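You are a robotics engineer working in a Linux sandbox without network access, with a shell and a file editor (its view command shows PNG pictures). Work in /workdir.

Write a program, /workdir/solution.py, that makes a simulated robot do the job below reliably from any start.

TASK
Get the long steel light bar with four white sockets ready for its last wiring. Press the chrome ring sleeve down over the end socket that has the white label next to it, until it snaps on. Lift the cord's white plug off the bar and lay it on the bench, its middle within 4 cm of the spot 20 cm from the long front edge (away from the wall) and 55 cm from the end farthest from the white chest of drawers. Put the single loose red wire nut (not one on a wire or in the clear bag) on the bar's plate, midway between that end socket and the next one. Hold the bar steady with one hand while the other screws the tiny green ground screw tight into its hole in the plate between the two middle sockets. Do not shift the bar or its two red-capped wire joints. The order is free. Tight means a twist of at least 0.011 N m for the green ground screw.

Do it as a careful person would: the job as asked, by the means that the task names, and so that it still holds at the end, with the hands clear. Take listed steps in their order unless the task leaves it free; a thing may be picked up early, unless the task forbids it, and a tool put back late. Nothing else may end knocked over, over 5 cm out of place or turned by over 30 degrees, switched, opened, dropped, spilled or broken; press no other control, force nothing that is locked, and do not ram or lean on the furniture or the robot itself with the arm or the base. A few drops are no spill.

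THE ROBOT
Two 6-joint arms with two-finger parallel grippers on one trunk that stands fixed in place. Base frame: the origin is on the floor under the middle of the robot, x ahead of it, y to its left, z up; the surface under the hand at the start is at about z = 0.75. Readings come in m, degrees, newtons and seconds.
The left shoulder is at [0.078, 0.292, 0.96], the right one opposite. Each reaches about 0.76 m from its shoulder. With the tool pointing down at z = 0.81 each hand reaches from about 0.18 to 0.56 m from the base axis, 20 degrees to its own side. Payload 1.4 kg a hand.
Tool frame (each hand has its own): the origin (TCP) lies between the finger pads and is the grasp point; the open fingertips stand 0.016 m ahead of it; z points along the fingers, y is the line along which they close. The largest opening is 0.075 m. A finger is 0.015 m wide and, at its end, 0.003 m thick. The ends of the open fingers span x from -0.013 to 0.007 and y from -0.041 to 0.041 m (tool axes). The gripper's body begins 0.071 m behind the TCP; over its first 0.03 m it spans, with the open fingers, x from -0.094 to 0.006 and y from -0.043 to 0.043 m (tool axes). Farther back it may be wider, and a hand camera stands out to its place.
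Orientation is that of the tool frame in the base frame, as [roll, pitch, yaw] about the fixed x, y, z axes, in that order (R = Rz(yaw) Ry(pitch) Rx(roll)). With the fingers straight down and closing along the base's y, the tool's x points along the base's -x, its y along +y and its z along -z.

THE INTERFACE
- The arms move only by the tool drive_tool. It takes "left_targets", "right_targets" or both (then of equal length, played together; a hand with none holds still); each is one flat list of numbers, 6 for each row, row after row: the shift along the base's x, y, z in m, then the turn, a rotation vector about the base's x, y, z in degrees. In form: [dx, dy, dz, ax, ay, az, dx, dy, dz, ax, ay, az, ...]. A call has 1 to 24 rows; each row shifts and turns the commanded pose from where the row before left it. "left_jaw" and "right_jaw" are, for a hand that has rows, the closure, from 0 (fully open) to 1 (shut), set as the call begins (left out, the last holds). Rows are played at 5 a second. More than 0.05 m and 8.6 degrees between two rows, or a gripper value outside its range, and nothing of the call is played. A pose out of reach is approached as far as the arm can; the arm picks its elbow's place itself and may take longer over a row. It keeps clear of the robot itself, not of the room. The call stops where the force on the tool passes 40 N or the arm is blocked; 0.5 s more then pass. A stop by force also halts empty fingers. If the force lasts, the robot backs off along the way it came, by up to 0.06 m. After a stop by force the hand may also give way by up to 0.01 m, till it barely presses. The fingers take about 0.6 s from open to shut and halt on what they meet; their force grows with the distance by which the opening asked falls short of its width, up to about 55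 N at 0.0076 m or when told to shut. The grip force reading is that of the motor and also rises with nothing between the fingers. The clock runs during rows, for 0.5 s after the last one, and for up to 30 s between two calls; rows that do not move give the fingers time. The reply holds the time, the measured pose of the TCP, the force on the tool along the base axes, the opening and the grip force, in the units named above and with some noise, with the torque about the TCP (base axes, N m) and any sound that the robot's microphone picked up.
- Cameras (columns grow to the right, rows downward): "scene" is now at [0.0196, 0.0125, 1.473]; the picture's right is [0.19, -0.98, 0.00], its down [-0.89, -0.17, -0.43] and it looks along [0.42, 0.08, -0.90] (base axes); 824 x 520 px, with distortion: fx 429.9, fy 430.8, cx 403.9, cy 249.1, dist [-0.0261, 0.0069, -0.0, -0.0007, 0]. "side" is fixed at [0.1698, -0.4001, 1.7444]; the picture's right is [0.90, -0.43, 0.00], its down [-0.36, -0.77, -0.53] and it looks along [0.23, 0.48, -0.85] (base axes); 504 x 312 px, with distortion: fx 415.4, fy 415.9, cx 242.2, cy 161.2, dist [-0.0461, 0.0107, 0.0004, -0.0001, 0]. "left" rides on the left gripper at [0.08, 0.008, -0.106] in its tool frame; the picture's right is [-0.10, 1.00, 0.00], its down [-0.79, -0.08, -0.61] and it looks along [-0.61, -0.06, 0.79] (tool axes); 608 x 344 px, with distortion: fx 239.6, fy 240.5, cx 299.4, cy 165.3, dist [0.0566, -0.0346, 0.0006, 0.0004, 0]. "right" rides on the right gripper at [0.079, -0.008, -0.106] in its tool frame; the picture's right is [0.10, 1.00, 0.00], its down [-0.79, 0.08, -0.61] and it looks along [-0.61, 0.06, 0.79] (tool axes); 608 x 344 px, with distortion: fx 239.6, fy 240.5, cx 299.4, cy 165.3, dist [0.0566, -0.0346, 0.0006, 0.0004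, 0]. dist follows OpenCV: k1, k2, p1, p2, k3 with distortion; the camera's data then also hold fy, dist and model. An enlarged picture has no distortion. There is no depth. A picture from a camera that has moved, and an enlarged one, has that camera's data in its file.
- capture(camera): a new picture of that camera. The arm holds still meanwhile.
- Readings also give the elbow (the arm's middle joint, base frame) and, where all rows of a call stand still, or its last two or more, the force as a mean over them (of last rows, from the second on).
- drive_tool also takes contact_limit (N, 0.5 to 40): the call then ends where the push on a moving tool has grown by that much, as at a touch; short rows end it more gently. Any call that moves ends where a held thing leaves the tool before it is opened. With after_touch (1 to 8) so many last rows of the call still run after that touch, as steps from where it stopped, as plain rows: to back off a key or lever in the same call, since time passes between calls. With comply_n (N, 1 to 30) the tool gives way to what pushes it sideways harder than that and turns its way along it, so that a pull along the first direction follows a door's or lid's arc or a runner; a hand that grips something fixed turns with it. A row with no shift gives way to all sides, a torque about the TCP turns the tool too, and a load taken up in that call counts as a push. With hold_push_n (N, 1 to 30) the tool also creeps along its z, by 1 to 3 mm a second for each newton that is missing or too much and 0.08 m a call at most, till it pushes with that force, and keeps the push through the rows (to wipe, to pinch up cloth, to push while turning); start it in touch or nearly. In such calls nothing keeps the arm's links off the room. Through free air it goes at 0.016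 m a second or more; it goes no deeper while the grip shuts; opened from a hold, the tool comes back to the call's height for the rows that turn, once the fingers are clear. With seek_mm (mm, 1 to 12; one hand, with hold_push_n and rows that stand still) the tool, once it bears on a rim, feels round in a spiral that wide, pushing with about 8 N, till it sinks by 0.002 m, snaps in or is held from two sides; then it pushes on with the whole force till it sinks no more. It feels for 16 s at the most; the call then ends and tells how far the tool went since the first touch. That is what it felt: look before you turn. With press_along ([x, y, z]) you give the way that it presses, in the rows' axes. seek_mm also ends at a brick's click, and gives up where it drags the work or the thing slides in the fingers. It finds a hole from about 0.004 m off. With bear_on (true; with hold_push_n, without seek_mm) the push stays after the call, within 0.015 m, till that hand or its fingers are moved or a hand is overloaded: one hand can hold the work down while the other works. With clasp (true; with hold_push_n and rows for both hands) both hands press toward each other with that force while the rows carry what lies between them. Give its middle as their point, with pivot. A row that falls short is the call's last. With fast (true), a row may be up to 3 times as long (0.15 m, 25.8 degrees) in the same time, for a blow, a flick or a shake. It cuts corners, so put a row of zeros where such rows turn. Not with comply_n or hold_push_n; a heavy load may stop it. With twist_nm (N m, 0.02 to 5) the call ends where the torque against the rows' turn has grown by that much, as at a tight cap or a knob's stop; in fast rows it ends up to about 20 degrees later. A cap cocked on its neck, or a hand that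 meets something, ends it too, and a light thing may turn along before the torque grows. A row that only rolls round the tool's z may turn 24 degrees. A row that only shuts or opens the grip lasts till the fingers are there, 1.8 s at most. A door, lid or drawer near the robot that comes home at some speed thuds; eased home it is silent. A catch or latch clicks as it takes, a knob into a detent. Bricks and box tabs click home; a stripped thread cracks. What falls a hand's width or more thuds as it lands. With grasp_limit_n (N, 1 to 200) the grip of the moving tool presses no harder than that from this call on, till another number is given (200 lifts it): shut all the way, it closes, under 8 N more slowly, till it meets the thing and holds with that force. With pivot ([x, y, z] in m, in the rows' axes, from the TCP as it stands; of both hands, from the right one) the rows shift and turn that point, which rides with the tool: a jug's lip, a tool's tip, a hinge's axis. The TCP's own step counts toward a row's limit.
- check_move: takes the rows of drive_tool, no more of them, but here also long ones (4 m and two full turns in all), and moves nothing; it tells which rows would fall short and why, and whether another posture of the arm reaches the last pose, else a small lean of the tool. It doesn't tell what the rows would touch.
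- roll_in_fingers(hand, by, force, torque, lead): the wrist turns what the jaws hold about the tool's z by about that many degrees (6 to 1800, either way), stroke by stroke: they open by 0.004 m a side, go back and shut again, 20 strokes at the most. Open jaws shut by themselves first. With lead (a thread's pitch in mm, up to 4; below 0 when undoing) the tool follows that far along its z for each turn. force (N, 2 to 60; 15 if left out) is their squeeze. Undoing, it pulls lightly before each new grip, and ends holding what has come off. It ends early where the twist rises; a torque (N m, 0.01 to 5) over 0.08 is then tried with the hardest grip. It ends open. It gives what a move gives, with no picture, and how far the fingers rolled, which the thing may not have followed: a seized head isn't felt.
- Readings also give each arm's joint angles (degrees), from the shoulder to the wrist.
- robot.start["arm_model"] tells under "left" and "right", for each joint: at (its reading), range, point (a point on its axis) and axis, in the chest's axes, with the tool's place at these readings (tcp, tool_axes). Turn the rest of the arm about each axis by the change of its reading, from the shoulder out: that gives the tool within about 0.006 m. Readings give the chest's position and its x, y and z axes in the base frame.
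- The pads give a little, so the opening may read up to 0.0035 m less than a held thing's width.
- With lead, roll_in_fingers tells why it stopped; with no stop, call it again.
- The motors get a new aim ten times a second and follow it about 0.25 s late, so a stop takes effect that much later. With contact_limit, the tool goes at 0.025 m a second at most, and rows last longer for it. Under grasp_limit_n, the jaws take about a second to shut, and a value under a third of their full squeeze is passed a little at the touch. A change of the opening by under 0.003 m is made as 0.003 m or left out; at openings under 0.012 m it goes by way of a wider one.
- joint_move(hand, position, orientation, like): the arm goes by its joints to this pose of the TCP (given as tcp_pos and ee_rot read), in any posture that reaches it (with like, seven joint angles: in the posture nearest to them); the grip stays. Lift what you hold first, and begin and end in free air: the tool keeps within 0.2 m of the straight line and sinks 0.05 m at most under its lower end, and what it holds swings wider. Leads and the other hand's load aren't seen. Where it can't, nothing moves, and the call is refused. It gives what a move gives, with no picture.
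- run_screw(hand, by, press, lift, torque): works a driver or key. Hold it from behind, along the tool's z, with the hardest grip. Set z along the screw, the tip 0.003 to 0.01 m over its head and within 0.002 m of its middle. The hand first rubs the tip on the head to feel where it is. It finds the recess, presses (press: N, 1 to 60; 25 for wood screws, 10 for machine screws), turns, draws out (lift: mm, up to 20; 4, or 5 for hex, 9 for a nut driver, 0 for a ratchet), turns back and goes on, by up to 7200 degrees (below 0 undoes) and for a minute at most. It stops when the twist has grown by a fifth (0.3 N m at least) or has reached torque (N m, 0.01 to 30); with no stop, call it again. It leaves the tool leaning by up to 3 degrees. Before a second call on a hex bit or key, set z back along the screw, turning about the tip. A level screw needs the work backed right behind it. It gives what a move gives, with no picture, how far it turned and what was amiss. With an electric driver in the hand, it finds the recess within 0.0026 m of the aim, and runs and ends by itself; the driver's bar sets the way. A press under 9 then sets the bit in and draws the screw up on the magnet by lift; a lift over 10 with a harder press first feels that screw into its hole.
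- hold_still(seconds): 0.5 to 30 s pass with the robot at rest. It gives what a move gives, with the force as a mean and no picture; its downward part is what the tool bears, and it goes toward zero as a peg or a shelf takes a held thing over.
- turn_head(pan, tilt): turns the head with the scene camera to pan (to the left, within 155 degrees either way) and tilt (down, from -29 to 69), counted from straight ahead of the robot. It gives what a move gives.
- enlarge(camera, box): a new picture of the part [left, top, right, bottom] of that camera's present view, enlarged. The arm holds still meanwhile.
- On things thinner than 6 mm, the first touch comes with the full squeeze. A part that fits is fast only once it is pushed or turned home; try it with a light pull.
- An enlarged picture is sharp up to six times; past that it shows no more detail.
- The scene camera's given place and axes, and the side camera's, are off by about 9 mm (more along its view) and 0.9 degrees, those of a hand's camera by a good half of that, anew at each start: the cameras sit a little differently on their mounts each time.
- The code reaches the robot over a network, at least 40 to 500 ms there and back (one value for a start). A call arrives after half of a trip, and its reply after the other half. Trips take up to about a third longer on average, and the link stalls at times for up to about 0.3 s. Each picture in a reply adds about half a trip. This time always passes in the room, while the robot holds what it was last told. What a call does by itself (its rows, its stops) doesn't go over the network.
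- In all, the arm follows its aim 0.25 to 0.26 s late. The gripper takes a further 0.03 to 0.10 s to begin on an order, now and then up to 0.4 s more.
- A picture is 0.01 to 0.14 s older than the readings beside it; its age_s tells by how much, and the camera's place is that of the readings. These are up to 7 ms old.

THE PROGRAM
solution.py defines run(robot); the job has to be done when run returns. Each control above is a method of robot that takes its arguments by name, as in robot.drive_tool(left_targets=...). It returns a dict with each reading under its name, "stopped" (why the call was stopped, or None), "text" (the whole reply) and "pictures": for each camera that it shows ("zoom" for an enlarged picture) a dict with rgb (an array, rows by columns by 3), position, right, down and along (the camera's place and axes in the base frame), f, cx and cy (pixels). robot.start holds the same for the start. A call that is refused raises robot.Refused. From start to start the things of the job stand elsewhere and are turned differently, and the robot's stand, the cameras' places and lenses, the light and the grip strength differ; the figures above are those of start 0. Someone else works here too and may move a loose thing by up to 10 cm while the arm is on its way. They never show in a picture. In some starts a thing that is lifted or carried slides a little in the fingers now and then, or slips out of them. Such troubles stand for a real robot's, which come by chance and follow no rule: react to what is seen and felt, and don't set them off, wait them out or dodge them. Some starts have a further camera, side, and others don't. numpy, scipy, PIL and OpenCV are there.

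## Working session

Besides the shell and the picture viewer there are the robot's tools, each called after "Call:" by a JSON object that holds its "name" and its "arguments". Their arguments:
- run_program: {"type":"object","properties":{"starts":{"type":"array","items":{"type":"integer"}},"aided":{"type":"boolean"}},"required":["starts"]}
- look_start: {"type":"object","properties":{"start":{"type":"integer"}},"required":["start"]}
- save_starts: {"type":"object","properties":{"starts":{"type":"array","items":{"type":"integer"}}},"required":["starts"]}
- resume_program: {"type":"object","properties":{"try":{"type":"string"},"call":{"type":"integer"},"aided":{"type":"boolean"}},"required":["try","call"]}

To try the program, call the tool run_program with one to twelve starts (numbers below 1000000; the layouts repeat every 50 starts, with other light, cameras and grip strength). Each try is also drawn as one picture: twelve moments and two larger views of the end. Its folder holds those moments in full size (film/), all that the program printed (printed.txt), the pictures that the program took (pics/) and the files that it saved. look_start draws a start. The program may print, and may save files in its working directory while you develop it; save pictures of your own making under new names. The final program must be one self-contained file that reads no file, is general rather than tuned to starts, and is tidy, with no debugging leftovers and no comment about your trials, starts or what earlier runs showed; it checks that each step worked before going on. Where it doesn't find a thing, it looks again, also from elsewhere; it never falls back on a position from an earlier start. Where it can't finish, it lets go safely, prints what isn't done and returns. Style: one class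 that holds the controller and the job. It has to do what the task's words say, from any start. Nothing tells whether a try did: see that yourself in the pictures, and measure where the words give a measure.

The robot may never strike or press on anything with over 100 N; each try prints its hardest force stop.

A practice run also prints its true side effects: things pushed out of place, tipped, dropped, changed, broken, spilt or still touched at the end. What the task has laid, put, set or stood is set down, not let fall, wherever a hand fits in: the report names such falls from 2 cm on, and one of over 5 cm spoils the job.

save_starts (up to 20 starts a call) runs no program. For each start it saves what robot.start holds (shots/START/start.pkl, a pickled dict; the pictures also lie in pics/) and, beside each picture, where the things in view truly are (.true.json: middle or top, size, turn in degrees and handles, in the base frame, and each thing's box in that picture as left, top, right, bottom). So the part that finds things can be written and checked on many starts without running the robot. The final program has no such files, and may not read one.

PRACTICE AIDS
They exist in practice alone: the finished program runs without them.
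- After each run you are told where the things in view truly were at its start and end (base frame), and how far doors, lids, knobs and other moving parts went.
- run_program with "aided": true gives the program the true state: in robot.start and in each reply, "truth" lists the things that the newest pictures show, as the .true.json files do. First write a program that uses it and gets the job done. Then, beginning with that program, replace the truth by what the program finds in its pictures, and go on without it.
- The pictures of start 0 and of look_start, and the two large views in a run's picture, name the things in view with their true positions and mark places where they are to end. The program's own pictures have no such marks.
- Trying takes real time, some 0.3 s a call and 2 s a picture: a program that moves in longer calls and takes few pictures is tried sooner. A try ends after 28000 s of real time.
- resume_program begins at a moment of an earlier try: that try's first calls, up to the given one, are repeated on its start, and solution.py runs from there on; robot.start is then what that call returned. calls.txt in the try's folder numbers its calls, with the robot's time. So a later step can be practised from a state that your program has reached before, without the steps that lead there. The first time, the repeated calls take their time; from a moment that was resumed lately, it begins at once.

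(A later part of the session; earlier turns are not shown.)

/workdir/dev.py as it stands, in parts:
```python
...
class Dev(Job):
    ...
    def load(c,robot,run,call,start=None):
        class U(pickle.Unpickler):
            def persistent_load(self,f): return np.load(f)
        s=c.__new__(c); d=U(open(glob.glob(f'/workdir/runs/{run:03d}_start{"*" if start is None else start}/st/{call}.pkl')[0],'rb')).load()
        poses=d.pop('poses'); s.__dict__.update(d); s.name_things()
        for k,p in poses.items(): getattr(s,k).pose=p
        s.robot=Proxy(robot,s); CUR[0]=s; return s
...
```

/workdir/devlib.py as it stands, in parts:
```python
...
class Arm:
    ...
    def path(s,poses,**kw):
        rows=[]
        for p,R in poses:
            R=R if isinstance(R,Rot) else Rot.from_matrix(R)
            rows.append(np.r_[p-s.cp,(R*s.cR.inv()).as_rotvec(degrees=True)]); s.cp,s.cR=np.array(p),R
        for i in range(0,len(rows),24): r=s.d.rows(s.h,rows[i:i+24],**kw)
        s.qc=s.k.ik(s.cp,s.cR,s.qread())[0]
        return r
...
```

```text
truly, at the end (base frame, m): fourth lampholder middle [0.53, -0.148, 0.767], turned to -0.1 degrees (shut -2.0, open 2.0); extension cord plug middle [0.309, 0.195, 0.758], turned 149.0 degrees; bench top top [0.46, -0.11, 0.75], turned -90.0 degrees; spare wire nut middle [0.522, -0.078, 0.764], turned 33.0 degrees; light bar last gap top [0.515, -0.076, 0.752], turned -85.0 degrees; vanity light bar middle [0.51, 0.069, 0.76], turned -85.0 degrees; globe bulb middle [0.473, 0.451, 0.791], turned -92.0 degrees; blister pack lid middle [0.509, 0.421, 0.812], turned -2.0 degrees; globe bulb middle [0.509, 0.391, 0.791], turned 88.0 degrees; bulb blister pack middle [0.509, 0.421, 0.771], turned -2.0 degrees; first lampholder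 middle [0.49, 0.286, 0.767], turned to -0.0 degrees (shut -2.0, open 2.0); plug-in lampholder middle [0.49, -0.645, 0.803], turned -90.0 degrees; outlet tester middle [0.578, -0.441, 0.763], turned -107.0 degrees; battery cap middle [0.574, -0.527, 0.759], turned 99.0 degrees; voltage pen middle [0.585, -0.6, 0.759], turned 99.0 degrees; desk lamp arm middle [0.655, 0.374, 1.119], turned to -0.0 degrees (shut 0.0, open 40.0)
truly, parts that move: fourth lampholder turns from -2 (shut) to 2 (open) degrees: 0 at the start, -0.1 to 0 on the way, -0.1 at the end; second lampholder turns from -2 (shut) to 2 (open) degrees: 0 at the start, 0 to 0 on the way, -0 at the end; third lampholder turns from -2 (shut) to 2 (open) degrees: 0 at the start, 0 to 0 on the way, -0 at the end; first lampholder turns from -2 (shut) to 2 (open) degrees: 0 at the start, 0 to 0 on the way, -0 at the end; reset button slides from 0 (shut) to 3 (open) mm: -0 at the start, -0 to -0 on the way, -0 at the end; test button slides from 0 (shut) to 3 (open) mm: -0 at the start, -0 to -0 on the way, -0 at the end; desk lamp arm turns from 0 (shut) to 40 (open) degrees: -0 at the start, -0 to -0 on the way, -0 at the end
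< lay_plug @5-38 False 143s
< lay_plug @38-73 False 88s
< lay_plug @73-82 True 19s
< screw_in @97-393 True 807s
< drive_screw @82-399 True 843s
< press_sleeve @399-462 True 104s
< place_nut @462-496 False 51s
< place_nut @496-505 True 10s
robot time 1094.6 calls 505

start 1835: the program ran to its end; ended at 1149 s after 535 calls; force stops 0; side effects: none; picture: runs/059_start1835/film.png
truly, at the start (base frame, m): fourth lampholder middle [0.529, -0.147, 0.767], turned to 0.0 degrees (shut -2.0, open 2.0); extension cord plug middle [0.506, -0.038, 0.76], turned -121.0 degrees; bench top top [0.46, -0.11, 0.75], turned -90.0 degrees; spare wire nut middle [0.376, -0.112, 0.762], turned -13.0 degrees; light bar last gap top [0.514, -0.076, 0.752], turned -84.0 degrees; vanity light bar middle [0.507, 0.069, 0.76], turned -84.0 degrees; wire nut middle [0.418, 0.044, 0.757], turned -152.0 degrees; wire nut middle [0.428, 0.068, 0.757], turned -127.0 degrees; white wire splice middle [0.423, 0.035, 0.757], turned -152.0 degrees; black wire splice middle [0.437, 0.062, 0.757], turned -127.0 degrees; neutral cord tail middle [0.431, -0.015, 0.753]; live cord tail middle [0.447, 0.001, 0.753]; split cord end middle [0.438, -0.062, 0.752], turned -90.0 degrees; extension cord middle [0.442, -0.062, 0.754]; white lead middle [0.494, 0.016, 0.78]; second lampholder middle [0.499, 0.142, 0.767], turned to 0.0 degrees (shut -2.0, open 2.0)
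truly, at the end (base frame, m): fourth lampholder middle [0.529, -0.147, 0.767], turned to -0.0 degrees (shut -2.0, open 2.0); extension cord plug middle [0.307, 0.194, 0.758], turned 149.0 degrees; bench top top [0.46, -0.11, 0.75], turned -90.0 degrees; spare wire nut middle [0.517, -0.077, 0.764], turned -18.0 degrees; light bar last gap top [0.514, -0.076, 0.752], turned -85.0 degrees; vanity light bar middle [0.508, 0.069, 0.76], turned -85.0 degrees; globe bulb middle [0.473, 0.451, 0.791], turned -92.0 degrees; blister pack lid middle [0.509, 0.421, 0.812], turned -2.0 degrees; globe bulb middle [0.509, 0.391, 0.791], turned 88.0 degrees; bulb blister pack middle [0.509, 0.421, 0.771], turned -2.0 degrees; plug-in lampholder middle [0.49, -0.645, 0.803], turned -90.0 degrees; first lampholder middle [0.488, 0.286, 0.767], turned to -0.0 degrees (shut -2.0, open 2.0); outlet tester middle [0.578, -0.441, 0.763], turned -107.0 degrees; battery cap middle [0.574, -0.527, 0.759], turned 99.0 degrees; voltage pen middle [0.585, -0.6, 0.759], turned 99.0 degrees; desk lamp arm middle [0.655, 0.374, 1.119], turned to -0.0 degrees (shut 0.0, open 40.0)
truly, parts that move: fourth lampholder turns from -2 (shut) to 2 (open) degrees: 0 at the start, 0 to 0 on the way, -0 at the end; second lampholder turns from -2 (shut) to 2 (open) degrees: 0 at the start, 0 to 0 on the way, -0 at the end; first lampholder turns from -2 (shut) to 2 (open) degrees: 0 at the start, 0 to 0 on the way, -0 at the end; third lampholder turns from -2 (shut) to 2 (open) degrees: 0 at the start, 0 to 0 on the way, -0 at the end; desk lamp arm turns from 0 (shut) to 40 (open) degrees: -0 at the start, -0 to -0 on the way, -0 at the end
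< lay_plug @5-38 False 123s
< lay_plug @38-71 False 83s
< lay_plug @71-80 True 17s
< screw_in @100-421 True 825s
< drive_screw @80-427 True 867s
< press_sleeve @427-495 True 108s
< place_nut @495-526 False 48s
< place_nut @526-535 True 10s
robot time 1148.4 calls 535

start 1936: the program ran to its end; ended at 1054 s after 563 calls; force stops 0; side effects: none; picture: runs/059_start1936/film.png
truly, at the start (base frame, m): fourth lampholder middle [0.529, -0.147, 0.767], turned to 0.0 degrees (shut -2.0, open 2.0); extension cord plug middle [0.506, -0.038, 0.76], turned -121.0 degrees; bench top top [0.46, -0.11, 0.75], turned -90.0 degrees; spare wire nut middle [0.368, -0.159, 0.762], turned -68.0 degrees; light bar last gap top [0.514, -0.076, 0.752], turned -84.0 degrees; vanity light bar middle [0.507, 0.069, 0.76], turned -84.0 degrees; wire nut middle [0.418, 0.044, 0.757], turned -152.0 degrees; wire nut middle [0.428, 0.068, 0.757], turned -127.0 degrees; white wire splice middle [0.423, 0.035, 0.757], turned -152.0 degrees; black wire splice middle [0.437, 0.062, 0.757], turned -127.0 degrees; neutral cord tail middle [0.431, -0.015, 0.753]; live cord tail middle [0.447, 0.001, 0.753]; split cord end middle [0.438, -0.062, 0.752], turned -90.0 degrees; extension cord middle [0.442, -0.062, 0.754]; white lead middle [0.494, 0.016, 0.78]; second lampholder middle [0.499, 0.142, 0.767], turned to 0.0 degrees (shut -2.0, open 2.0)
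truly, at the end (base frame, m): fourth lampholder middle [0.527, -0.147, 0.767], turned to 0.0 degrees (shut -2.0, open 2.0); extension cord plug middle [0.306, 0.195, 0.758], turned 148.0 degrees; bench top top [0.46, -0.11, 0.75], turned -90.0 degrees; spare wire nut middle [0.519, -0.074, 0.764], turned -66.0 degrees; light bar last gap top [0.512, -0.075, 0.752], turned -84.0 degrees; vanity light bar middle [0.506, 0.07, 0.76], turned -84.0 degrees; globe bulb middle [0.473, 0.451, 0.791], turned -92.0 degrees; blister pack lid middle [0.509, 0.421, 0.812], turned -2.0 degrees; globe bulb middle [0.509, 0.391, 0.791], turned 88.0 degrees; bulb blister pack middle [0.509, 0.421, 0.771], turned -2.0 degrees; first lampholder middle [0.485, 0.286, 0.767], turned to 0.0 degrees (shut -2.0, open 2.0); plug-in lampholder middle [0.49, -0.645, 0.803], turned -90.0 degrees; outlet tester middle [0.578, -0.441, 0.763], turned -107.0 degrees; battery cap middle [0.574, -0.527, 0.759], turned 99.0 degrees; voltage pen middle [0.585, -0.6, 0.759], turned 99.0 degrees; desk lamp swivel middle [0.676, 0.502, 1.062], turned to 0.0 degrees (shut -60.0, open 60.0)
truly, parts that move: fourth lampholder turns from -2 (shut) to 2 (open) degrees: 0 at the start, 0 to 0 on the way, 0 at the end; second lampholder turns from -2 (shut) to 2 (open) degrees: 0 at the start, 0 to 0 on the way, 0 at the end; first lampholder turns from -2 (shut) to 2 (open) degrees: 0 at the start, 0 to 0 on the way, 0 at the end; third lampholder turns from -2 (shut) to 2 (open) degrees: 0 at the start, 0 to 0 on the way, 0 at the end; desk lamp arm turns from 0 (shut) to 40 (open) degrees: -0 at the start, -0 to -0 on the way, -0 at the end; desk lamp swivel turns from -60 (shut) to 60 (open) degrees: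 0 at the start, 0 to 0 on the way, 0 at the end
< lay_plug @5-40 False 108s
< lay_plug @40-74 False 76s
< lay_plug @74-82 True 15s
< screw_in @98-447 True 768s
< drive_screw @82-452 True 800s
< press_sleeve @452-516 True 97s
< place_nut @516-554 False 52s
< place_nut @554-563 True 8s
robot time 1053.9 calls 563

start 2037: the program ran to its end; ended at 970 s after 512 calls; force stops 0; side effects: none; picture: runs/059_start2037/film.png
truly, at the start (base frame, m): fourth lampholder middle [0.529, -0.197, 0.767], turned to 0.0 degrees (shut -2.0, open 2.0); extension cord plug middle [0.506, -0.088, 0.76], turned -121.0 degrees; bench top top [0.46, -0.16, 0.75], turned -90.0 degrees; spare wire nut middle [0.312, -0.167, 0.762], turned -79.0 degrees; light bar last gap top [0.514, -0.126, 0.752], turned -84.0 degrees; vanity light bar middle [0.507, 0.019, 0.76], turned -84.0 degrees; wire nut middle [0.428, 0.018, 0.757], turned -127.0 degrees; wire nut middle [0.418, -0.006, 0.757], turned -152.0 degrees; black wire splice middle [0.437, 0.012, 0.757], turned -127.0 degrees; white wire splice middle [0.423, -0.015, 0.757], turned -152.0 degrees; second lampholder middle [0.499, 0.092, 0.767], turned to 0.0 degrees (shut -2.0, open 2.0); live cord tail middle [0.447, -0.049, 0.753]; white lead middle [0.494, -0.034, 0.78]; neutral cord tail middle [0.431, -0.065, 0.753]; black lead middle [0.501, -0.038, 0.784]; third lampholder middle [0.514, -0.053, 0.767], turned to 0.0 degrees (shut -2.0, open 2.0)
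truly, at the end (base frame, m): fourth lampholder middle [0.528, -0.197, 0.767], turned to 0.0 degrees (shut -2.0, open 2.0); extension cord plug middle [0.304, 0.146, 0.758], turned 143.0 degrees; bench top top [0.46, -0.16, 0.75], turned -90.0 degrees; spare wire nut middle [0.521, -0.125, 0.764], turned -89.0 degrees; light bar last gap top [0.513, -0.126, 0.752], turned -85.0 degrees; vanity light bar middle [0.508, 0.019, 0.76], turned -85.0 degrees; globe bulb middle [0.473, 0.401, 0.791], turned -92.0 degrees; blister pack lid middle [0.509, 0.371, 0.812], turned -2.0 degrees; globe bulb middle [0.509, 0.341, 0.791], turned 88.0 degrees; bulb blister pack middle [0.509, 0.371, 0.771], turned -2.0 degrees; first lampholder middle [0.487, 0.236, 0.767], turned to 0.0 degrees (shut -2.0, open 2.0); outlet tester middle [0.578, -0.491, 0.763], turned -107.0 degrees; battery cap middle [0.574, -0.577, 0.759], turned 99.0 degrees; chrome socket sleeve middle [0.528, -0.197, 0.783], turned -78.0 degrees; desk lamp swivel middle [0.676, 0.452, 1.062], turned to 0.0 degrees (shut -60.0, open 60.0); desk lamp arm middle [0.655, 0.324, 1.119], turned to -0.0 degrees (shut 0.0, open 40.0)
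truly, parts that move: fourth lampholder turns from -2 (shut) to 2 (open) degrees: 0 at the start, 0 to 0 on the way, 0 at the end; second lampholder turns from -2 (shut) to 2 (open) degrees: 0 at the start, 0 to 0 on the way, 0 at the end; third lampholder turns from -2 (shut) to 2 (open) degrees: 0 at the start, 0 to 0 on the way, 0 at the end; reset button slides from 0 (shut) to 3 (open) mm: -0 at the start, -0 to -0 on the way, -0 at the end; first lampholder turns from -2 (shut) to 2 (open) degrees: 0 at the start, 0 to 0 on the way, 0 at the end; power block switch turns from -12 (shut) to 12 (open) degrees: -12 at the start, -12 to -12 on the way, -12 at the end; desk lamp swivel turns from -60 (shut) to 60 (open) degrees: 0 at the start, 0 to 0 on the way, 0 at the end; desk lamp arm turns from 0 (shut) to 40 (open) degrees: -0 at the start, -0 to -0 on the way, -0 at the end
< lay_plug @5-38 False 88s
< lay_plug @38-70 False 75s
< lay_plug @70-78 True 14s
< screw_in @95-388 True 706s
< drive_screw @78-394 True 738s
< press_sleeve @394-458 True 96s
< place_nut @458-501 False 66s
< place_nut @501-512 True 11s
robot time 969.4 calls 512

start 2138: the program ran to its end; ended at 932 s after 493 calls; force stops 0; side effects: none; picture: runs/059_start2138/film.png
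truly, at the start (base frame, m): fourth lampholder middle [0.529, -0.197, 0.767], turned to 0.0 degrees (shut -2.0, open 2.0); extension cord plug middle [0.506, -0.088, 0.76], turned -121.0 degrees; bench top top [0.46, -0.16, 0.75], turned -90.0 degrees; spare wire nut middle [0.373, -0.157, 0.762], turned 80.0 degrees; light bar last gap top [0.514, -0.126, 0.752], turned -84.0 degrees; vanity light bar middle [0.507, 0.019, 0.76], turned -84.0 degrees; wire nut middle [0.428, 0.018, 0.757], turned -127.0 degrees; wire nut middle [0.418, -0.006, 0.757], turned -152.0 degrees; black wire splice middle [0.437, 0.012, 0.757], turned -127.0 degrees; white wire splice middle [0.423, -0.015, 0.757], turned -152.0 degrees; second lampholder middle [0.499, 0.092, 0.767], turned to 0.0 degrees (shut -2.0, open 2.0); first lampholder middle [0.484, 0.236, 0.767], turned to 0.0 degrees (shut -2.0, open 2.0); reset button middle [0.48, -0.734, 0.792], slid to -0.0 (shut 0.0, open 0.003); white lead middle [0.494, -0.034, 0.78]; black lead middle [0.501, -0.038, 0.784]; live cord tail middle [0.447, -0.049, 0.753]
truly, at the end (base frame, m): fourth lampholder middle [0.528, -0.197, 0.767], turned to 0.0 degrees (shut -2.0, open 2.0); extension cord plug middle [0.306, 0.144, 0.758], turned 144.0 degrees; bench top top [0.46, -0.16, 0.75], turned -90.0 degrees; spare wire nut middle [0.517, -0.126, 0.764], turned 86.0 degrees; light bar last gap top [0.513, -0.126, 0.752], turned -85.0 degrees; vanity light bar middle [0.507, 0.019, 0.76], turned -85.0 degrees; globe bulb middle [0.473, 0.401, 0.791], turned -92.0 degrees; blister pack lid middle [0.509, 0.371, 0.812], turned -2.0 degrees; globe bulb middle [0.509, 0.341, 0.791], turned 88.0 degrees; bulb blister pack middle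 [0.509, 0.371, 0.771], turned -2.0 degrees; first lampholder middle [0.486, 0.236, 0.767], turned to -0.0 degrees (shut -2.0, open 2.0); outlet tester middle [0.578, -0.491, 0.763], turned -107.0 degrees; chrome socket sleeve middle [0.528, -0.197, 0.783], turned -78.0 degrees; battery cap middle [0.574, -0.577, 0.759], turned 99.0 degrees; desk lamp swivel middle [0.676, 0.452, 1.062], turned to 0.0 degrees (shut -60.0, open 60.0); split cord end middle [0.439, -0.112, 0.752], turned -90.0 degrees
truly, parts that move: fourth lampholder turns from -2 (shut) to 2 (open) degrees: 0 at the start, 0 to 0 on the way, 0 at the end; second lampholder turns from -2 (shut) to 2 (open) degrees: 0 at the start, 0 to 0 on the way, -0 at the end; first lampholder turns from -2 (shut) to 2 (open) degrees: 0 at the start, 0 to 0 on the way, -0 at the end; reset button slides from 0 (shut) to 3 (open) mm: -0 at the start, -0 to -0 on the way, -0 at the end; test button slides from 0 (shut) to 3 (open) mm: -0 at the start, -0 to -0 on the way, -0 at the end; power block switch turns from -12 (shut) to 12 (open) degrees: -12 at the start, -12 to -12 on the way, -12 at the end; desk lamp swivel turns from -60 (shut) to 60 (open) degrees: 0 at the start, 0 to 0 on the way, 0 at the end; third lampholder turns from -2 (shut) to 2 (open) degrees: 0 at the start, 0 to 0 on the way, -0 at the end
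< lay_plug @5-39 False 92s
< lay_plug @39-75 False 77s
< lay_plug @75-84 True 17s
< screw_in @100-382 True 654s
< drive_screw @84-388 True 685s
< press_sleeve @388-450 True 87s
< place_nut @450-485 False 54s
< place_nut @485-493 True 9s
robot time 932.4 calls 493

start 2239: the program ran to its end; ended at 929 s after 484 calls; force stops 0; side effects: none; picture: runs/059_start2239/film.png
truly, at the start (base frame, m): fourth lampholder middle [0.529, -0.097, 0.767], turned to 0.0 degrees (shut -2.0, open 2.0); extension cord plug middle [0.506, 0.012, 0.76], turned -121.0 degrees; bench top top [0.46, -0.06, 0.75], turned -90.0 degrees; spare wire nut middle [0.37, -0.062, 0.762], turned 16.0 degrees; light bar last gap top [0.514, -0.026, 0.752], turned -84.0 degrees; vanity light bar middle [0.507, 0.12, 0.76], turned -84.0 degrees; wire nut middle [0.428, 0.118, 0.757], turned -127.0 degrees; wire nut middle [0.418, 0.095, 0.757], turned -152.0 degrees; second lampholder middle [0.499, 0.192, 0.767], turned to 0.0 degrees (shut -2.0, open 2.0); white wire splice middle [0.423, 0.085, 0.757], turned -152.0 degrees; first lampholder middle [0.484, 0.336, 0.767], turned to 0.0 degrees (shut -2.0, open 2.0); white lead middle [0.494, 0.066, 0.78]; black lead middle [0.501, 0.062, 0.784]; live cord tail middle [0.447, 0.051, 0.753]; neutral cord tail middle [0.431, 0.035, 0.753]; third lampholder middle [0.514, 0.047, 0.767], turned to 0.0 degrees (shut -2.0, open 2.0)
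truly, at the end (base frame, m): fourth lampholder middle [0.53, -0.098, 0.767], turned to 0.0 degrees (shut -2.0, open 2.0); extension cord plug middle [0.305, 0.247, 0.758], turned 161.0 degrees; bench top top [0.46, -0.06, 0.75], turned -90.0 degrees; spare wire nut middle [0.52, -0.028, 0.764], turned 10.0 degrees; light bar last gap top [0.515, -0.027, 0.752], turned -84.0 degrees; vanity light bar middle [0.508, 0.118, 0.76], turned -84.0 degrees; globe bulb middle [0.473, 0.501, 0.791], turned -92.0 degrees; blister pack lid middle [0.509, 0.471, 0.812], turned -2.0 degrees; globe bulb middle [0.509, 0.441, 0.791], turned 88.0 degrees; plug-in lampholder middle [0.49, -0.595, 0.803], turned -90.0 degrees; bulb blister pack middle [0.509, 0.471, 0.771], turned -2.0 degrees; first lampholder middle [0.486, 0.335, 0.767], turned to -0.0 degrees (shut -2.0, open 2.0); battery cap middle [0.575, -0.477, 0.759], turned 99.0 degrees; outlet tester middle [0.578, -0.391, 0.763], turned -107.0 degrees; power block switch middle [0.49, -0.692, 0.794], turned to -12.0 degrees (shut -12.0, open 12.0); voltage pen middle [0.585, -0.55, 0.759], turned 99.0 degrees
truly, parts that move: fourth lampholder turns from -2 (shut) to 2 (open) degrees: 0 at the start, 0 to 0 on the way, 0 at the end; second lampholder turns from -2 (shut) to 2 (open) degrees: 0 at the start, 0 to 0 on the way, -0 at the end; first lampholder turns from -2 (shut) to 2 (open) degrees: 0 at the start, 0 to 0 on the way, -0 at the end; third lampholder turns from -2 (shut) to 2 (open) degrees: 0 at the start, 0 to 0 on the way, -0 at the end; reset button slides from 0 (shut) to 3 (open) mm: -0 at the start, -0 to -0 on the way, -0 at the end; power block switch turns from -12 (shut) to 12 (open) degrees: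 -12 at the start, -12 to -12 on the way, -12 at the end; desk lamp arm turns from 0 (shut) to 40 (open) degrees: -0 at the start, -0 to -0 on the way, -0 at the end
< lay_plug @4-39 False 106s
< lay_plug @39-72 False 74s
< lay_plug @72-80 True 14s
< screw_in @101-385 True 639s
< drive_screw @80-390 True 675s
< press_sleeve @390-448 True 94s
< place_nut @448-476 False 42s
< place_nut @476-484 True 9s
robot time 929.1 calls 484

start 2341: the program ran to its end; ended at 2049 s after 1071 calls; force stops 0; side effects: ground screw tipped; picture: runs/059_start2341/film.png
truly, at the start (base frame, m): fourth lampholder middle [0.529, -0.147, 0.767], turned to 0.0 degrees (shut -2.0, open 2.0); extension cord plug middle [0.506, -0.038, 0.76], turned -121.0 degrees; bench top top [0.46, -0.11, 0.75], turned -90.0 degrees; spare wire nut middle [0.354, -0.136, 0.762], turned 30.0 degrees; light bar last gap top [0.514, -0.076, 0.752], turned -84.0 degrees; vanity light bar middle [0.507, 0.069, 0.76], turned -84.0 degrees; wire nut middle [0.428, 0.068, 0.757], turned -127.0 degrees; wire nut middle [0.418, 0.044, 0.757], turned -152.0 degrees; second lampholder middle [0.499, 0.142, 0.767], turned to 0.0 degrees (shut -2.0, open 2.0); first lampholder middle [0.485, 0.286, 0.767], turned to 0.0 degrees (shut -2.0, open 2.0); white lead middle [0.494, 0.016, 0.78]; black lead middle [0.501, 0.012, 0.784]; live cord tail middle [0.447, 0.001, 0.753]; neutral cord tail middle [0.431, -0.015, 0.753]; third lampholder middle [0.514, -0.003, 0.767], turned to 0.0 degrees (shut -2.0, open 2.0); split cord end middle [0.438, -0.062, 0.752], turned -90.0 degrees
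truly, at the end (base frame, m): fourth lampholder middle [0.522, -0.144, 0.767], turned to -0.0 degrees (shut -2.0, open 2.0); extension cord plug middle [0.308, 0.195, 0.758], turned 146.0 degrees; bench top top [0.46, -0.11, 0.75], turned -90.0 degrees; spare wire nut middle [0.512, -0.073, 0.764], turned 28.0 degrees; light bar last gap top [0.505, -0.073, 0.752], turned -83.0 degrees; vanity light bar middle [0.495, 0.071, 0.76], turned -83.0 degrees; globe bulb middle [0.473, 0.451, 0.791], turned -92.0 degrees; blister pack lid middle [0.509, 0.421, 0.812], turned -2.0 degrees; globe bulb middle [0.509, 0.391, 0.791], turned 88.0 degrees; bulb blister pack middle [0.509, 0.421, 0.771], turned -2.0 degrees; first lampholder middle [0.468, 0.287, 0.767], turned to -0.0 degrees (shut -2.0, open 2.0); plug-in lampholder middle [0.49, -0.645, 0.803], turned -90.0 degrees; outlet tester middle [0.578, -0.441, 0.763], turned -107.0 degrees; battery cap middle [0.574, -0.527, 0.759], turned 99.0 degrees; voltage pen middle [0.585, -0.6, 0.759], turned 99.0 degrees; desk lamp arm middle [0.655, 0.374, 1.119], turned to -0.0 degrees (shut 0.0, open 40.0)
truly, parts that move: fourth lampholder turns from -2 (shut) to 2 (open) degrees: 0 at the start, 0 to 0 on the way, -0 at the end; second lampholder turns from -2 (shut) to 2 (open) degrees: 0 at the start, 0 to 0 on the way, -0 at the end; first lampholder turns from -2 (shut) to 2 (open) degrees: 0 at the start, 0 to 0 on the way, -0 at the end; third lampholder turns from -2 (shut) to 2 (open) degrees: 0 at the start, 0 to 0 on the way, -0 at the end; reset button slides from 0 (shut) to 3 (open) mm: -0 at the start, -0 to -0 on the way, -0 at the end; desk lamp swivel turns from -60 (shut) to 60 (open) degrees: 0 at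 the start, 0 to 0 on the way, 0 at the end; test button slides from 0 (shut) to 3 (open) mm: -0 at the start, -0 to -0 on the way, -0 at the end; desk lamp arm turns from 0 (shut) to 40 (open) degrees: -0 at the start, -0 to -0 on the way, -0 at the end
< lay_plug @5-37 False 91s
< lay_plug @37-73 False 84s
< lay_plug @73-81 True 17s
< screw_in @98-218 RAISED Slipped('the left hand has lost its hold')
< screw_in @223-249 RAISED Slipped("the screw can't be made out")
< screw_in @256-291 RAISED Slipped("the screw isn't between the fingers")
< screw_in @299-502 RAISED Failed("the fingers don't come to rest at the screw's head")
< screw_in @511-561 RAISED Slipped("the screw isn't between the fingers")
< screw_in @574-611 RAISED Slipped("the screw isn't between the fingers")
< drive_screw @81-618 RAISED Failed("the screw isn't between the fingers")
< screw_in @643-715 RAISED Slipped("the screw isn't between the fingers")
< screw_in @722-759 RAISED Slipped("the screw isn't between the fingers")
< screw_in @766-814 RAISED Slipped("the screw isn't between the fingers")
< screw_in @825-874 RAISED Slipped("the screw isn't between the fingers")
< screw_in @885-915 RAISED Slipped("the screw isn't between the fingers")
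< screw_in @923-952 RAISED Slipped("the screw isn't between the fingers")
< drive_screw @624-961 RAISED Failed("the screw isn't between the fingers")
The ground screw isn't screwed tight: the screw isn't between the fingers.
< press_sleeve @967-1030 True 91s
< place_nut @1030-1062 False 63s
< place_nut @1062-1071 True 10s
robot time 2048.2 calls 1071

start 2442: the program ran to its end; ended at 1124 s after 511 calls; force stops 0; side effects: none; picture: runs/059_start2442/film.png
truly, at the start (base frame, m): fourth lampholder middle [0.529, -0.147, 0.767], turned to 0.0 degrees (shut -2.0, open 2.0); extension cord plug middle [0.506, -0.038, 0.76], turned -121.0 degrees; bench top top [0.46, -0.11, 0.75], turned -90.0 degrees; spare wire nut middle [0.372, -0.141, 0.762], turned -172.0 degrees; light bar last gap top [0.514, -0.076, 0.752], turned -84.0 degrees; vanity light bar middle [0.507, 0.069, 0.76], turned -84.0 degrees; wire nut middle [0.428, 0.068, 0.757], turned -127.0 degrees; wire nut middle [0.418, 0.044, 0.757], turned -152.0 degrees; second lampholder middle [0.499, 0.142, 0.767], turned to 0.0 degrees (shut -2.0, open 2.0); white lead middle [0.494, 0.016, 0.78]; live cord tail middle [0.447, 0.001, 0.753]; black lead middle [0.501, 0.012, 0.784]; neutral cord tail middle [0.431, -0.015, 0.753]; first lampholder middle [0.485, 0.286, 0.767], turned to 0.0 degrees (shut -2.0, open 2.0); plug-in lampholder middle [0.49, -0.645, 0.803], turned -90.0 degrees; third lampholder middle [0.514, -0.003, 0.767], turned to 0.0 degrees (shut -2.0, open 2.0)
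truly, at the end (base frame, m): fourth lampholder middle [0.528, -0.147, 0.767], turned to -0.0 degrees (shut -2.0, open 2.0); extension cord plug middle [0.307, 0.191, 0.758], turned 147.0 degrees; bench top top [0.46, -0.11, 0.75], turned -90.0 degrees; spare wire nut middle [0.519, -0.077, 0.764], turned 174.0 degrees; light bar last gap top [0.513, -0.076, 0.752], turned -84.0 degrees; vanity light bar middle [0.507, 0.069, 0.76], turned -84.0 degrees; globe bulb middle [0.473, 0.451, 0.791], turned -92.0 degrees; blister pack lid middle [0.509, 0.421, 0.812], turned -2.0 degrees; globe bulb middle [0.509, 0.391, 0.791], turned 88.0 degrees; bulb blister pack middle [0.509, 0.421, 0.771], turned -2.0 degrees; first lampholder middle [0.486, 0.285, 0.767], turned to -0.0 degrees (shut -2.0, open 2.0); plug-in lampholder middle [0.49, -0.645, 0.803], turned -90.0 degrees; outlet tester middle [0.578, -0.441, 0.763], turned -107.0 degrees; battery cap middle [0.574, -0.527, 0.759], turned 99.0 degrees; voltage pen middle [0.585, -0.6, 0.759], turned 99.0 degrees; desk lamp swivel middle [0.676, 0.502, 1.062], turned to 0.0 degrees (shut -60.0, open 60.0)
truly, parts that move: fourth lampholder turns from -2 (shut) to 2 (open) degrees: 0 at the start, 0 to 0 on the way, -0 at the end; second lampholder turns from -2 (shut) to 2 (open) degrees: 0 at the start, 0 to 0 on the way, -0 at the end; first lampholder turns from -2 (shut) to 2 (open) degrees: 0 at the start, 0 to 0 on the way, -0 at the end; third lampholder turns from -2 (shut) to 2 (open) degrees: 0 at the start, 0 to 0 on the way, -0 at the end; desk lamp arm turns from 0 (shut) to 40 (open) degrees: -0 at the start, -0 to -0 on the way, -0 at the end; desk lamp swivel turns from -60 (shut) to 60 (open) degrees: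 0 at the start, 0 to 0 on the way, 0 at the end
< lay_plug @5-41 False 96s
< lay_plug @41-75 False 82s
< lay_plug @75-84 True 17s
< screw_in @100-396 True 730s
< drive_screw @84-402 True 764s
< press_sleeve @402-464 True 107s
< place_nut @464-503 False 58s
< place_nut @503-511 True 8s
robot time 1123.1 calls 511

start 2543: the program ran to its end; ended at 1019 s after 477 calls; force stops 0; side effects: none; picture: runs/059_start2543/film.png
truly, at the start (base frame, m): fourth lampholder middle [0.529, -0.197, 0.767], turned to 0.0 degrees (shut -2.0, open 2.0); extension cord plug middle [0.506, -0.088, 0.76], turned -121.0 degrees; bench top top [0.46, -0.16, 0.75], turned -90.0 degrees; spare wire nut middle [0.351, -0.139, 0.762], turned -5.0 degrees; light bar last gap top [0.514, -0.126, 0.752], turned -84.0 degrees; vanity light bar middle [0.507, 0.019, 0.76], turned -84.0 degrees; split cord end middle [0.438, -0.112, 0.752], turned -90.0 degrees; extension cord middle [0.442, -0.112, 0.754]; neutral cord tail middle [0.431, -0.065, 0.753]; live cord tail middle [0.447, -0.049, 0.753]; white wire splice middle [0.423, -0.015, 0.757], turned -152.0 degrees; wire nut middle [0.418, -0.006, 0.757], turned -152.0 degrees; black lead middle [0.501, -0.038, 0.784]; white lead middle [0.494, -0.034, 0.78]; wire nut middle [0.428, 0.018, 0.757], turned -127.0 degrees; third lampholder middle [0.514, -0.053, 0.767], turned to 0.0 degrees (shut -2.0, open 2.0)
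truly, at the end (base frame, m): fourth lampholder middle [0.528, -0.197, 0.767], turned to -0.0 degrees (shut -2.0, open 2.0); extension cord plug middle [0.304, 0.15, 0.758], turned 144.0 degrees; bench top top [0.46, -0.16, 0.75], turned -90.0 degrees; spare wire nut middle [0.518, -0.126, 0.764], turned -13.0 degrees; light bar last gap top [0.513, -0.126, 0.752], turned -84.0 degrees; vanity light bar middle [0.507, 0.019, 0.76], turned -84.0 degrees; globe bulb middle [0.473, 0.401, 0.791], turned -92.0 degrees; blister pack lid middle [0.509, 0.371, 0.812], turned -2.0 degrees; globe bulb middle [0.509, 0.341, 0.791], turned 88.0 degrees; bulb blister pack middle [0.509, 0.371, 0.771], turned -2.0 degrees; outlet tester middle [0.578, -0.491, 0.763], turned -107.0 degrees; first lampholder middle [0.486, 0.236, 0.767], turned to 0.0 degrees (shut -2.0, open 2.0); plug-in lampholder middle [0.49, -0.695, 0.803], turned -90.0 degrees; battery cap middle [0.574, -0.577, 0.759], turned 99.0 degrees; chrome socket sleeve middle [0.528, -0.197, 0.783], turned -77.0 degrees; desk lamp swivel middle [0.676, 0.452, 1.062], turned to 0.5 degrees (shut -60.0, open 60.0)
truly, parts that move: fourth lampholder turns from -2 (shut) to 2 (open) degrees: 0 at the start, 0 to 0 on the way, -0 at the end; third lampholder turns from -2 (shut) to 2 (open) degrees: 0 at the start, 0 to 0 on the way, 0 at the end; first lampholder turns from -2 (shut) to 2 (open) degrees: 0 at the start, 0 to 0 on the way, 0 at the end; desk lamp swivel turns from -60 (shut) to 60 (open) degrees: 0 at the start, 0 to 0.5 on the way, 0.5 at the end; second lampholder turns from -2 (shut) to 2 (open) degrees: 0 at the start, 0 to 0 on the way, 0 at the end
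< lay_plug @5-37 False 126s
< lay_plug @37-68 False 71s
< lay_plug @68-75 True 12s
< screw_in @91-373 True 727s
< drive_screw @75-379 True 760s
< press_sleeve @379-440 True 98s
< place_nut @440-469 False 49s
< place_nut @469-477 True 10s
robot time 1018.6 calls 477
```

```bash
cd /workdir; awk '/> pick_screw/{f=1} f' runs/059_start2341/log.txt | grep -v "^< nudge\|^  fit#.* bar" | cut -c1-210 | head -75
```

```text
> pick_screw @113 
  fit#36 screw 101 0.73 [-144.1   78.1    6.5] yaw 114 tilt 0
< measure_screw @113-114  L tip [-143.    82.6   13.7] yaw 76 lean 26 w 15.4 Fz 0.9 top [-144.1   78.1    6.5] in tool [ 7.3 -0.1 20.4] hex-hand -21.7 truth ([-143, 78, 3], -90.0, 0)
< lower @114-119  L tip [-143.2   82.     3.8] yaw 75 lean 26 w 15.4 Fz 0.6 miss [-0.4  0.3 -0.2]
< touch_down @119-122  L tip [-142.9   82.4    2.9] yaw 75 lean 26 w 15.4 Fz 4.4 touch tip [-143.2   82.     3.8]
  fit#37 screw 93 0.66 [-143.3   78.     5.3] yaw 114 tilt 1
< measure_screw @122-123  L tip [-142.9   82.4    2.9] yaw 75 lean 26 w 15.4 Fz 4.4 top [-143.9   75.9    6.7] in tool [ 4.2 -0.6  9.7] hex-hand -21.6 truth ([-143, 78, 3], -90.0, 0)
< rise @123-130 None L tip [-143.4   79.2    9.3] yaw 75 lean 24 w 15.4 Fz -0.9 
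< lower @130-145  L tip [-143.1   79.5    5.2] yaw 75 lean 25 w 15.4 Fz 0.4 miss [-0.9  0.2  0. ]
  fit#38 screw 93 0.66 [-142.9   77.1    6.5] yaw 114 tilt 1
< measure_screw @146-147  L tip [-143.1   78.8    4.5] yaw 75 lean 25 w 15.4 Fz -0.6 top [-143.    76.8    6.7] in tool [ 0.7 -0.6 13.2] hex-hand -21.5 truth ([-143, 78, 3], -90.0, 0)
< rise @147-150 None L tip [-143.8   76.1    8.7] yaw 75 lean 24 w 15.4 Fz -1.5 
< lower @150-159  L tip [-141.    83.2   11.3] yaw 75 lean 26 w 15.4 Fz 1.1 miss [ 2.2 -0.6  6. ]
  fit#39 screw 96 0.68 [-142.8   77.4    6.2] yaw 114 tilt 0
< measure_screw @160-161  L tip [-141.9   81.8   10. ] yaw 75 lean 26 w 15.4 Fz 0.1 top [-143.    76.7    6.7] in tool [ 6.1 -0.3 16.8] hex-hand -21.3 truth ([-143, 78, 3], -90.0, 0)
< lower @161-169  L tip [-142.    80.6    4.4] yaw 75 lean 26 w 15.4 Fz 1.2 miss [-0.5  0.1 -0.8]
  fit#40 screw 99 0.7 [-142.8   77.5    5.9] yaw 114 tilt 1
< measure_screw @170-171  L tip [-142.1   80.5    4.5] yaw 75 lean 26 w 15.4 Fz 0.7 top [-143.1   76.4    6.7] in tool [ 2.9 -0.1 12.2] hex-hand -21.3 truth ([-143, 78, 3], -90.0, 0)
< grip @171-172 None L tip [-142.1   80.4    4.2] yaw 75 lean 26 w 7.3 Fz 0.7 
< release @172-173 None L tip [-142.1   80.4    4.1] yaw 75 lean 26 w 16.2 Fz 0.6 
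  fit#41 screw 91 0.65 [-142.9   77.7    5.8] yaw 115 tilt 1
< measure_screw @173-174  L tip [-142.1   80.4    4.1] yaw 75 lean 26 w 16.2 Fz 0.6 top [-143.3   76.3    6.7] in tool [ 2.7  0.1 11.8] hex-hand -20.0 truth ([-143, 78, 3], -88.0, 0)
< rise @174-178 None L tip [-142.    79.8    9.5] yaw 75 lean 25 w 16.2 Fz -0.7 
< lower @178-190  L tip [-142.3   80.     5.2] yaw 75 lean 25 w 16.2 Fz 0.4 miss [-0.7  0.1 -0. ]
  fit#42 screw 92 0.65 [-143.1   77.7    5.9] yaw 116 tilt 1
< measure_screw @191-192  L tip [-142.3   80.1    5.1] yaw 75 lean 25 w 16.2 Fz 0.5 top [-143.5   76.5    6.7] in tool [ 2.7  0.2 12.9] hex-hand -19.8 truth ([-143, 78, 3], -88.0, 0)
< grip @192-193 None L tip [-142.4   80.1    4.5] yaw 75 lean 26 w 7.3 Fz 0.6 
  fit#43 screw 62 0.76 [-143.    77.6    6. ] yaw 117 tilt 2
  fit#44 screw 58 0.72 [-143.    77.5    6. ] yaw 117 tilt 2
< measure_screw @193-194  L tip [-142.4   80.1    4.5] yaw 75 lean 26 w 7.3 Fz 0.6 top [-143.4   76.5    6.7] in tool [ 2.4  0.  12.4] hex-hand -18.4 truth ([-143, 78, 3], -87.0, 2)
< screw_in_hand @193-194  L tip [-142.4   80.1    4.5] yaw 75 lean 26 w 7.3 Fz 0.6  held [ 2.4 -0.1 12.4] tilt 2
< pick_screw @113-194  L tip [-142.4   80.1    4.5] yaw 75 lean 26 w 7.3 Fz 0.6 ([-143, 78, 3], -87.0, 2) held [ 2.4 -0.1 12.4] tilt 2
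> start_screw @194 
< rise @194-199 None L tip [-143.1   77.7   12.1] yaw 75 lean 24 w 7.3 Fz -1.6 
< withdraw @194-200 None L tip [-141.9   81.2   39.2] yaw 75 lean 27 w 7.3 Fz -1.6 
  locate#45 left  201 0.6 tw [-1.9 -2.4 -0.1] [-0.2  0.  -0. ] tip [-28.6  -7.7  23.9] 1.1
  fit#46 screw 55 0.7 [-25.8 -14.7  23.2] yaw 164 tilt 1
  fit#47 screw 53 0.7 [-25.7 -14.8  23.2] yaw 164 tilt 2
< measure_screw @204-205  L tip [-27.6 -11.5  20.9] yaw 120 lean 25 w 7.0 Fz -1.5 top [-25.8 -14.7  23.2] in tool [ 2.4 -0.  12.4] hex-hand -15.6 truth ([-27, -13, 19], -40.0, 2)
< screw_in_hand @204-205  L tip [-27.6 -11.5  20.9] yaw 120 lean 25 w 7.0 Fz -1.5  held [ 2.4 -0.  12.4] tilt 2
< settle @205-210 True L tip [-25.   -8.5  13.3] yaw 120 lean 25 w 7.0 Fz 0.7 miss [ 1.  -0.7 -0.9]
> set_on_hole @210 
  locate#48 left  191 0.58 tw [ 0.4 -0.1 -0.8] [0.  0.1 0.1] tip [-25.1  -8.9  14.1] 1.3
  !! call 217 stopped in row 5 (left hand): the held thing left the tool; the commanded pose is now the measured one | left joints allow a turn about the tool's z of: [110.0, -50.0] | stopped in row 5 (left han
< lower @211-218 RAISED Slipped('the left hand has lost its hold')
< set_on_hole @210-218 RAISED Slipped('the left hand has lost its hold')
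< start_screw @194-218 RAISED Slipped('the left hand has lost its hold')
< screw_in @98-218 RAISED Slipped('the left hand has lost its hold')
> let_go @218 left
< release @218-219 None L tip [-25.  -11.    8.1] yaw 120 lean 25 w 4.1 Fz 0.3 
< rise @219-222 None L tip [-25.5 -11.6  13.4] yaw 120 lean 25 w 4.1 Fz -0.9 
< withdraw @219-223 None L tip [-24.9 -10.6  61.6] yaw 122 lean 28 w 4.1 Fz -1.7 
< let_go @218-223 None L tip [-24.9 -10.6  61.6] yaw 122 lean 28 w 4.1 Fz -1.7 
> screw_in @223 
> approach_screw @223 
> seek @223 ground screw
  speck#50 [  8.6 -42.4   6. ]
< seek @223-226 None L tip [-391.5 -177.3  209.2] yaw 114 lean 1 w 4.1 Fz 1.0 at [  8.6 -42.4   6. ] truth [([8, -42, 5], -149.0, 180)]
> close_in @226 ground screw
  locate#51 left  219 0.64 tw [1.8 0.8 0.3] [ 0.2 -0.3 -0.2] tip [ 14.9 -35.7  47.1] 1.5
  speck#52 [  8.6 -42.4   6. ]
< settle @230-232 True L tip [ 11.8 -38.6  26.7] yaw 54 lean 26 w 15.9 Fz 1.8 miss [ 0.2 -0.5  2.3]
  locate#53 left  214 0.65 tw [ 0.6  0.2 -0. ] [-0.1  0.   0. ] tip [ 11.9 -39.2  26.8] 1.6
  speck#54 [  8.8 -42.1   6. ]
< settle @234-248 False L tip [ 12.6 -35.8  11.5] yaw 54 lean 27 w 15.9 Fz 3.2 miss [ 2.7 -0.9 -1.9]
< close_in @226-248 None L tip [ 12.6 -35.8  11.5] yaw 54 lean 27 w 15.9 Fz 3.2 at [  8.8 -42.1   6. ] truth [([8, -42, 5], -150.0, 180)]
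< measure_screw @248-249 None L tip [ 12.6 -35.8  11.5] yaw 54 lean 27 w 15.9 Fz 3.2 
< approach_screw @223-249 RAISED Slipped("the screw can't be made out")
< screw_in @223-249 RAISED Slipped("the screw can't be made out")
> let_go @249 left
< release @249-250 None L tip [ 12.2 -34.8  10.6] yaw 54 lean 27 w 20.0 Fz 2.2 
< rise @250-255 None L tip [  3.7 -47.7  16.1] yaw 54 lean 23 w 20.0 Fz -0.5 
< withdraw @250-256 None L tip [  4.7 -47.9  59.8] yaw 54 lean 28 w 20.0 Fz -1.3 
< let_go @249-256 None L tip [  4.7 -47.9  59.8] yaw 54 lean 28 w 20.0 Fz -1.3 
> screw_in @256 
```

```bash
cd /workdir; cat t29.py | head -30; python3 - <<'EOF'
import pickle,numpy as np
class U(pickle.Unpickler):
    def persistent_load(self,f): return None
import sys; sys.path.insert(0,'/workdir')
for c in range(193,220):
    d=U(open(f'/workdir/runs/059_start2341/st/{c}.pkl','rb')).load(); n=d['now']
    t=d['truth'].get('green ground screw')
    print(c,n['time_s'],n['left_width'],n['left_grasp_force'],n['left_tcp_pos'][2],n['left_ft_force'][2],t['centre'],t.get('tilt'))
EOF
```

```text
import sys,re
from dev import *
class U(pickle.Unpickler):
    def persistent_load(self,f): return None
for run in map(int,sys.argv[1:]):
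  for d in sorted(glob.glob(f'runs/{run:03d}_start*')):
    n=len(glob.glob(d+'/st/*.pkl')); last=None; out=[]
    L=open(d+'/log.txt').read()
    marks=[(int(m[2]),m[1]) for m in re.finditer(r'^> (draw_through|carry_plug|hold_bar|pick_screw|start_screw|tighten_screw|press_sleeve|place_nut) @(\d+)',L,re.M)]
    for c in range(n):
        try: s=U(open(f'{d}/st/{c}.pkl','rb')).load()
        except Exception: continue
        cur={a:(s[a].holds,float(s['now'][a+'_grasp_force']),float(s['now'][a+'_width']),s['now'][a+'_tcp_pos'][2]) for a in('left','right')}
        ph=[m for k,m in marks if k<=c][-1:] 
        if last and ph and ph[0]!='tighten_screw':
            for a in cur:
                if last[a][0] and (cur[a][0] or 'left the tool' in s['now']['text']) and (abs(cur[a][1]-last[a][1])>0.2*last[a][1] or abs(cur[a][2]-last[a][2])>0.0007) and last[a][1]>3:
                    out.append(f"{ph[0]}@{c} {a[0]} g{last[a][1]:.0f}>{cur[a][1]:.0f} w{last[a][2]*1e3:.1f}>{cur[a][2]*1e3:.1f} z{last[a][3]-.75:.3f}>{cur[a][3]-.75:.3f}")
        last=cur
    if out: print(d[5:],' | '.join(out[:5]))
193 392.2 0.0073 40.7 0.7624 0.6 [0.57, 0.22, 0.753] 2
194 392.2 0.0073 40.7 0.7624 0.6 [0.57, 0.22, 0.753] 2
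195 396.4 0.0073 41.6 0.7625 -1.1 [0.57, 0.22, 0.753] 2
196 398.4 0.0073 41.0 0.7632 -3.2 [0.569, 0.22, 0.753] 2
197 400.3 0.0073 40.7 0.7659 -2.0 [0.567, 0.22, 0.756] 2
198 402.2 0.0073 40.6 0.7673 -2.7 [0.567, 0.22, 0.757] 2
199 404.0 0.0073 40.8 0.7704 -1.6 [0.567, 0.22, 0.76] 2
200 405.7 0.0073 41.0 0.7962 -1.6 [0.571, 0.22, 0.787] 2
201 408.4 0.0073 41.2 0.8043 0.4 [0.569, 0.102, 0.794] 1
202 411.0 0.007 40.9 0.7841 -2.3 [0.495, 0.096, 0.772] 3
203 411.0 0.007 40.9 0.7841 -2.3 [0.495, 0.096, 0.772] 3
204 412.9 0.007 40.8 0.7809 -1.5 [0.491, 0.095, 0.769] 2
205 412.9 0.007 40.8 0.7809 -1.5 [0.491, 0.095, 0.769] 2
206 416.9 0.007 40.9 0.7807 0.1 [0.492, 0.094, 0.769] 2
207 418.5 0.007 40.7 0.7808 1.7 [0.494, 0.092, 0.77] 1
208 420.1 0.007 40.4 0.7802 0.8 [0.497, 0.091, 0.769] 0
209 421.7 0.007 40.5 0.7761 1.3 [0.496, 0.091, 0.765] 0
210 423.3 0.007 40.1 0.7729 0.7 [0.494, 0.092, 0.762] 0
211 423.3 0.007 40.1 0.7729 0.7 [0.494, 0.092, 0.762] 0
212 426.1 0.007 40.2 0.7708 0.6 [0.493, 0.093, 0.76] 0
213 427.9 0.007 40.3 0.77 1.6 [0.493, 0.093, 0.759] 0
214 429.8 0.007 40.0 0.7699 0.9 [0.493, 0.093, 0.759] 0
215 431.6 0.007 40.1 0.7697 1.5 [0.493, 0.093, 0.759] 0
216 433.4 0.007 39.4 0.7696 1.1 [0.493, 0.093, 0.759] 0
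217 435.0 0.0 0.0 0.7669 1.1 [0.466, 0.057, 0.755] 180
218 436.8 0.0 0.0 0.7671 0.3 [0.466, 0.057, 0.755] 180
219 438.7 0.0041 0.0 0.7671 0.3 [0.466, 0.057, 0.755] 180
```

```bash
cd /workdir; python3 t29.py 59 49 50 51 52 2>&1 | cut -c1-330
```

```text
059_start1428 place_nut@495 r g10>18 w13.2>12.4 z0.042>0.057
059_start1632 carry_plug@70 l g21>26 w22.9>22.4 z0.057>0.045
059_start2138 place_nut@466 r g14>24 w12.4>10.3 z0.024>0.044
059_start2239 start_screw@192 l g44>39 w7.1>6.4 z0.020>0.020
059_start2341 start_screw@217 l g39>0 w7.0>0.0 z0.020>0.017
049_start14 start_screw@187 l g39>37 w7.3>6.6 z0.022>0.021 | pick_screw@631 l g44>42 w7.3>6.6 z0.022>0.023 | press_sleeve@1205 r g32>0 w48.5>49.2 z0.022>0.057
049_start229 start_screw@174 l g40>26 w6.8>6.8 z0.024>0.049 | start_screw@1015 l g28>0 w6.5>0.7 z0.030>0.045
049_start45 start_screw@187 l g41>28 w7.5>7.5 z0.019>0.025 | start_screw@221 l g28>30 w7.5>6.6 z0.017>0.017 | start_screw@1290 r g26>26 w2.0>4.2 z0.031>0.033 | start_screw@1291 r g26>25 w4.2>2.0 z0.033>0.032 | start_screw@1293 l g40>0 w7.3>0.0 z0.041>0.058
049_start533 carry_plug@64 l g25>0 w23.1>4.6 z0.018>0.036 | carry_plug@89 l g21>25 w23.1>22.4 z0.035>0.055 | start_screw@265 l g40>28 w7.3>7.3 z0.058>0.069
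049_start837 carry_plug@64 l g22>26 w22.8>22.3 z0.055>0.055
049_start938 place_nut@509 r g10>16 w12.9>12.3 z0.026>0.026
```

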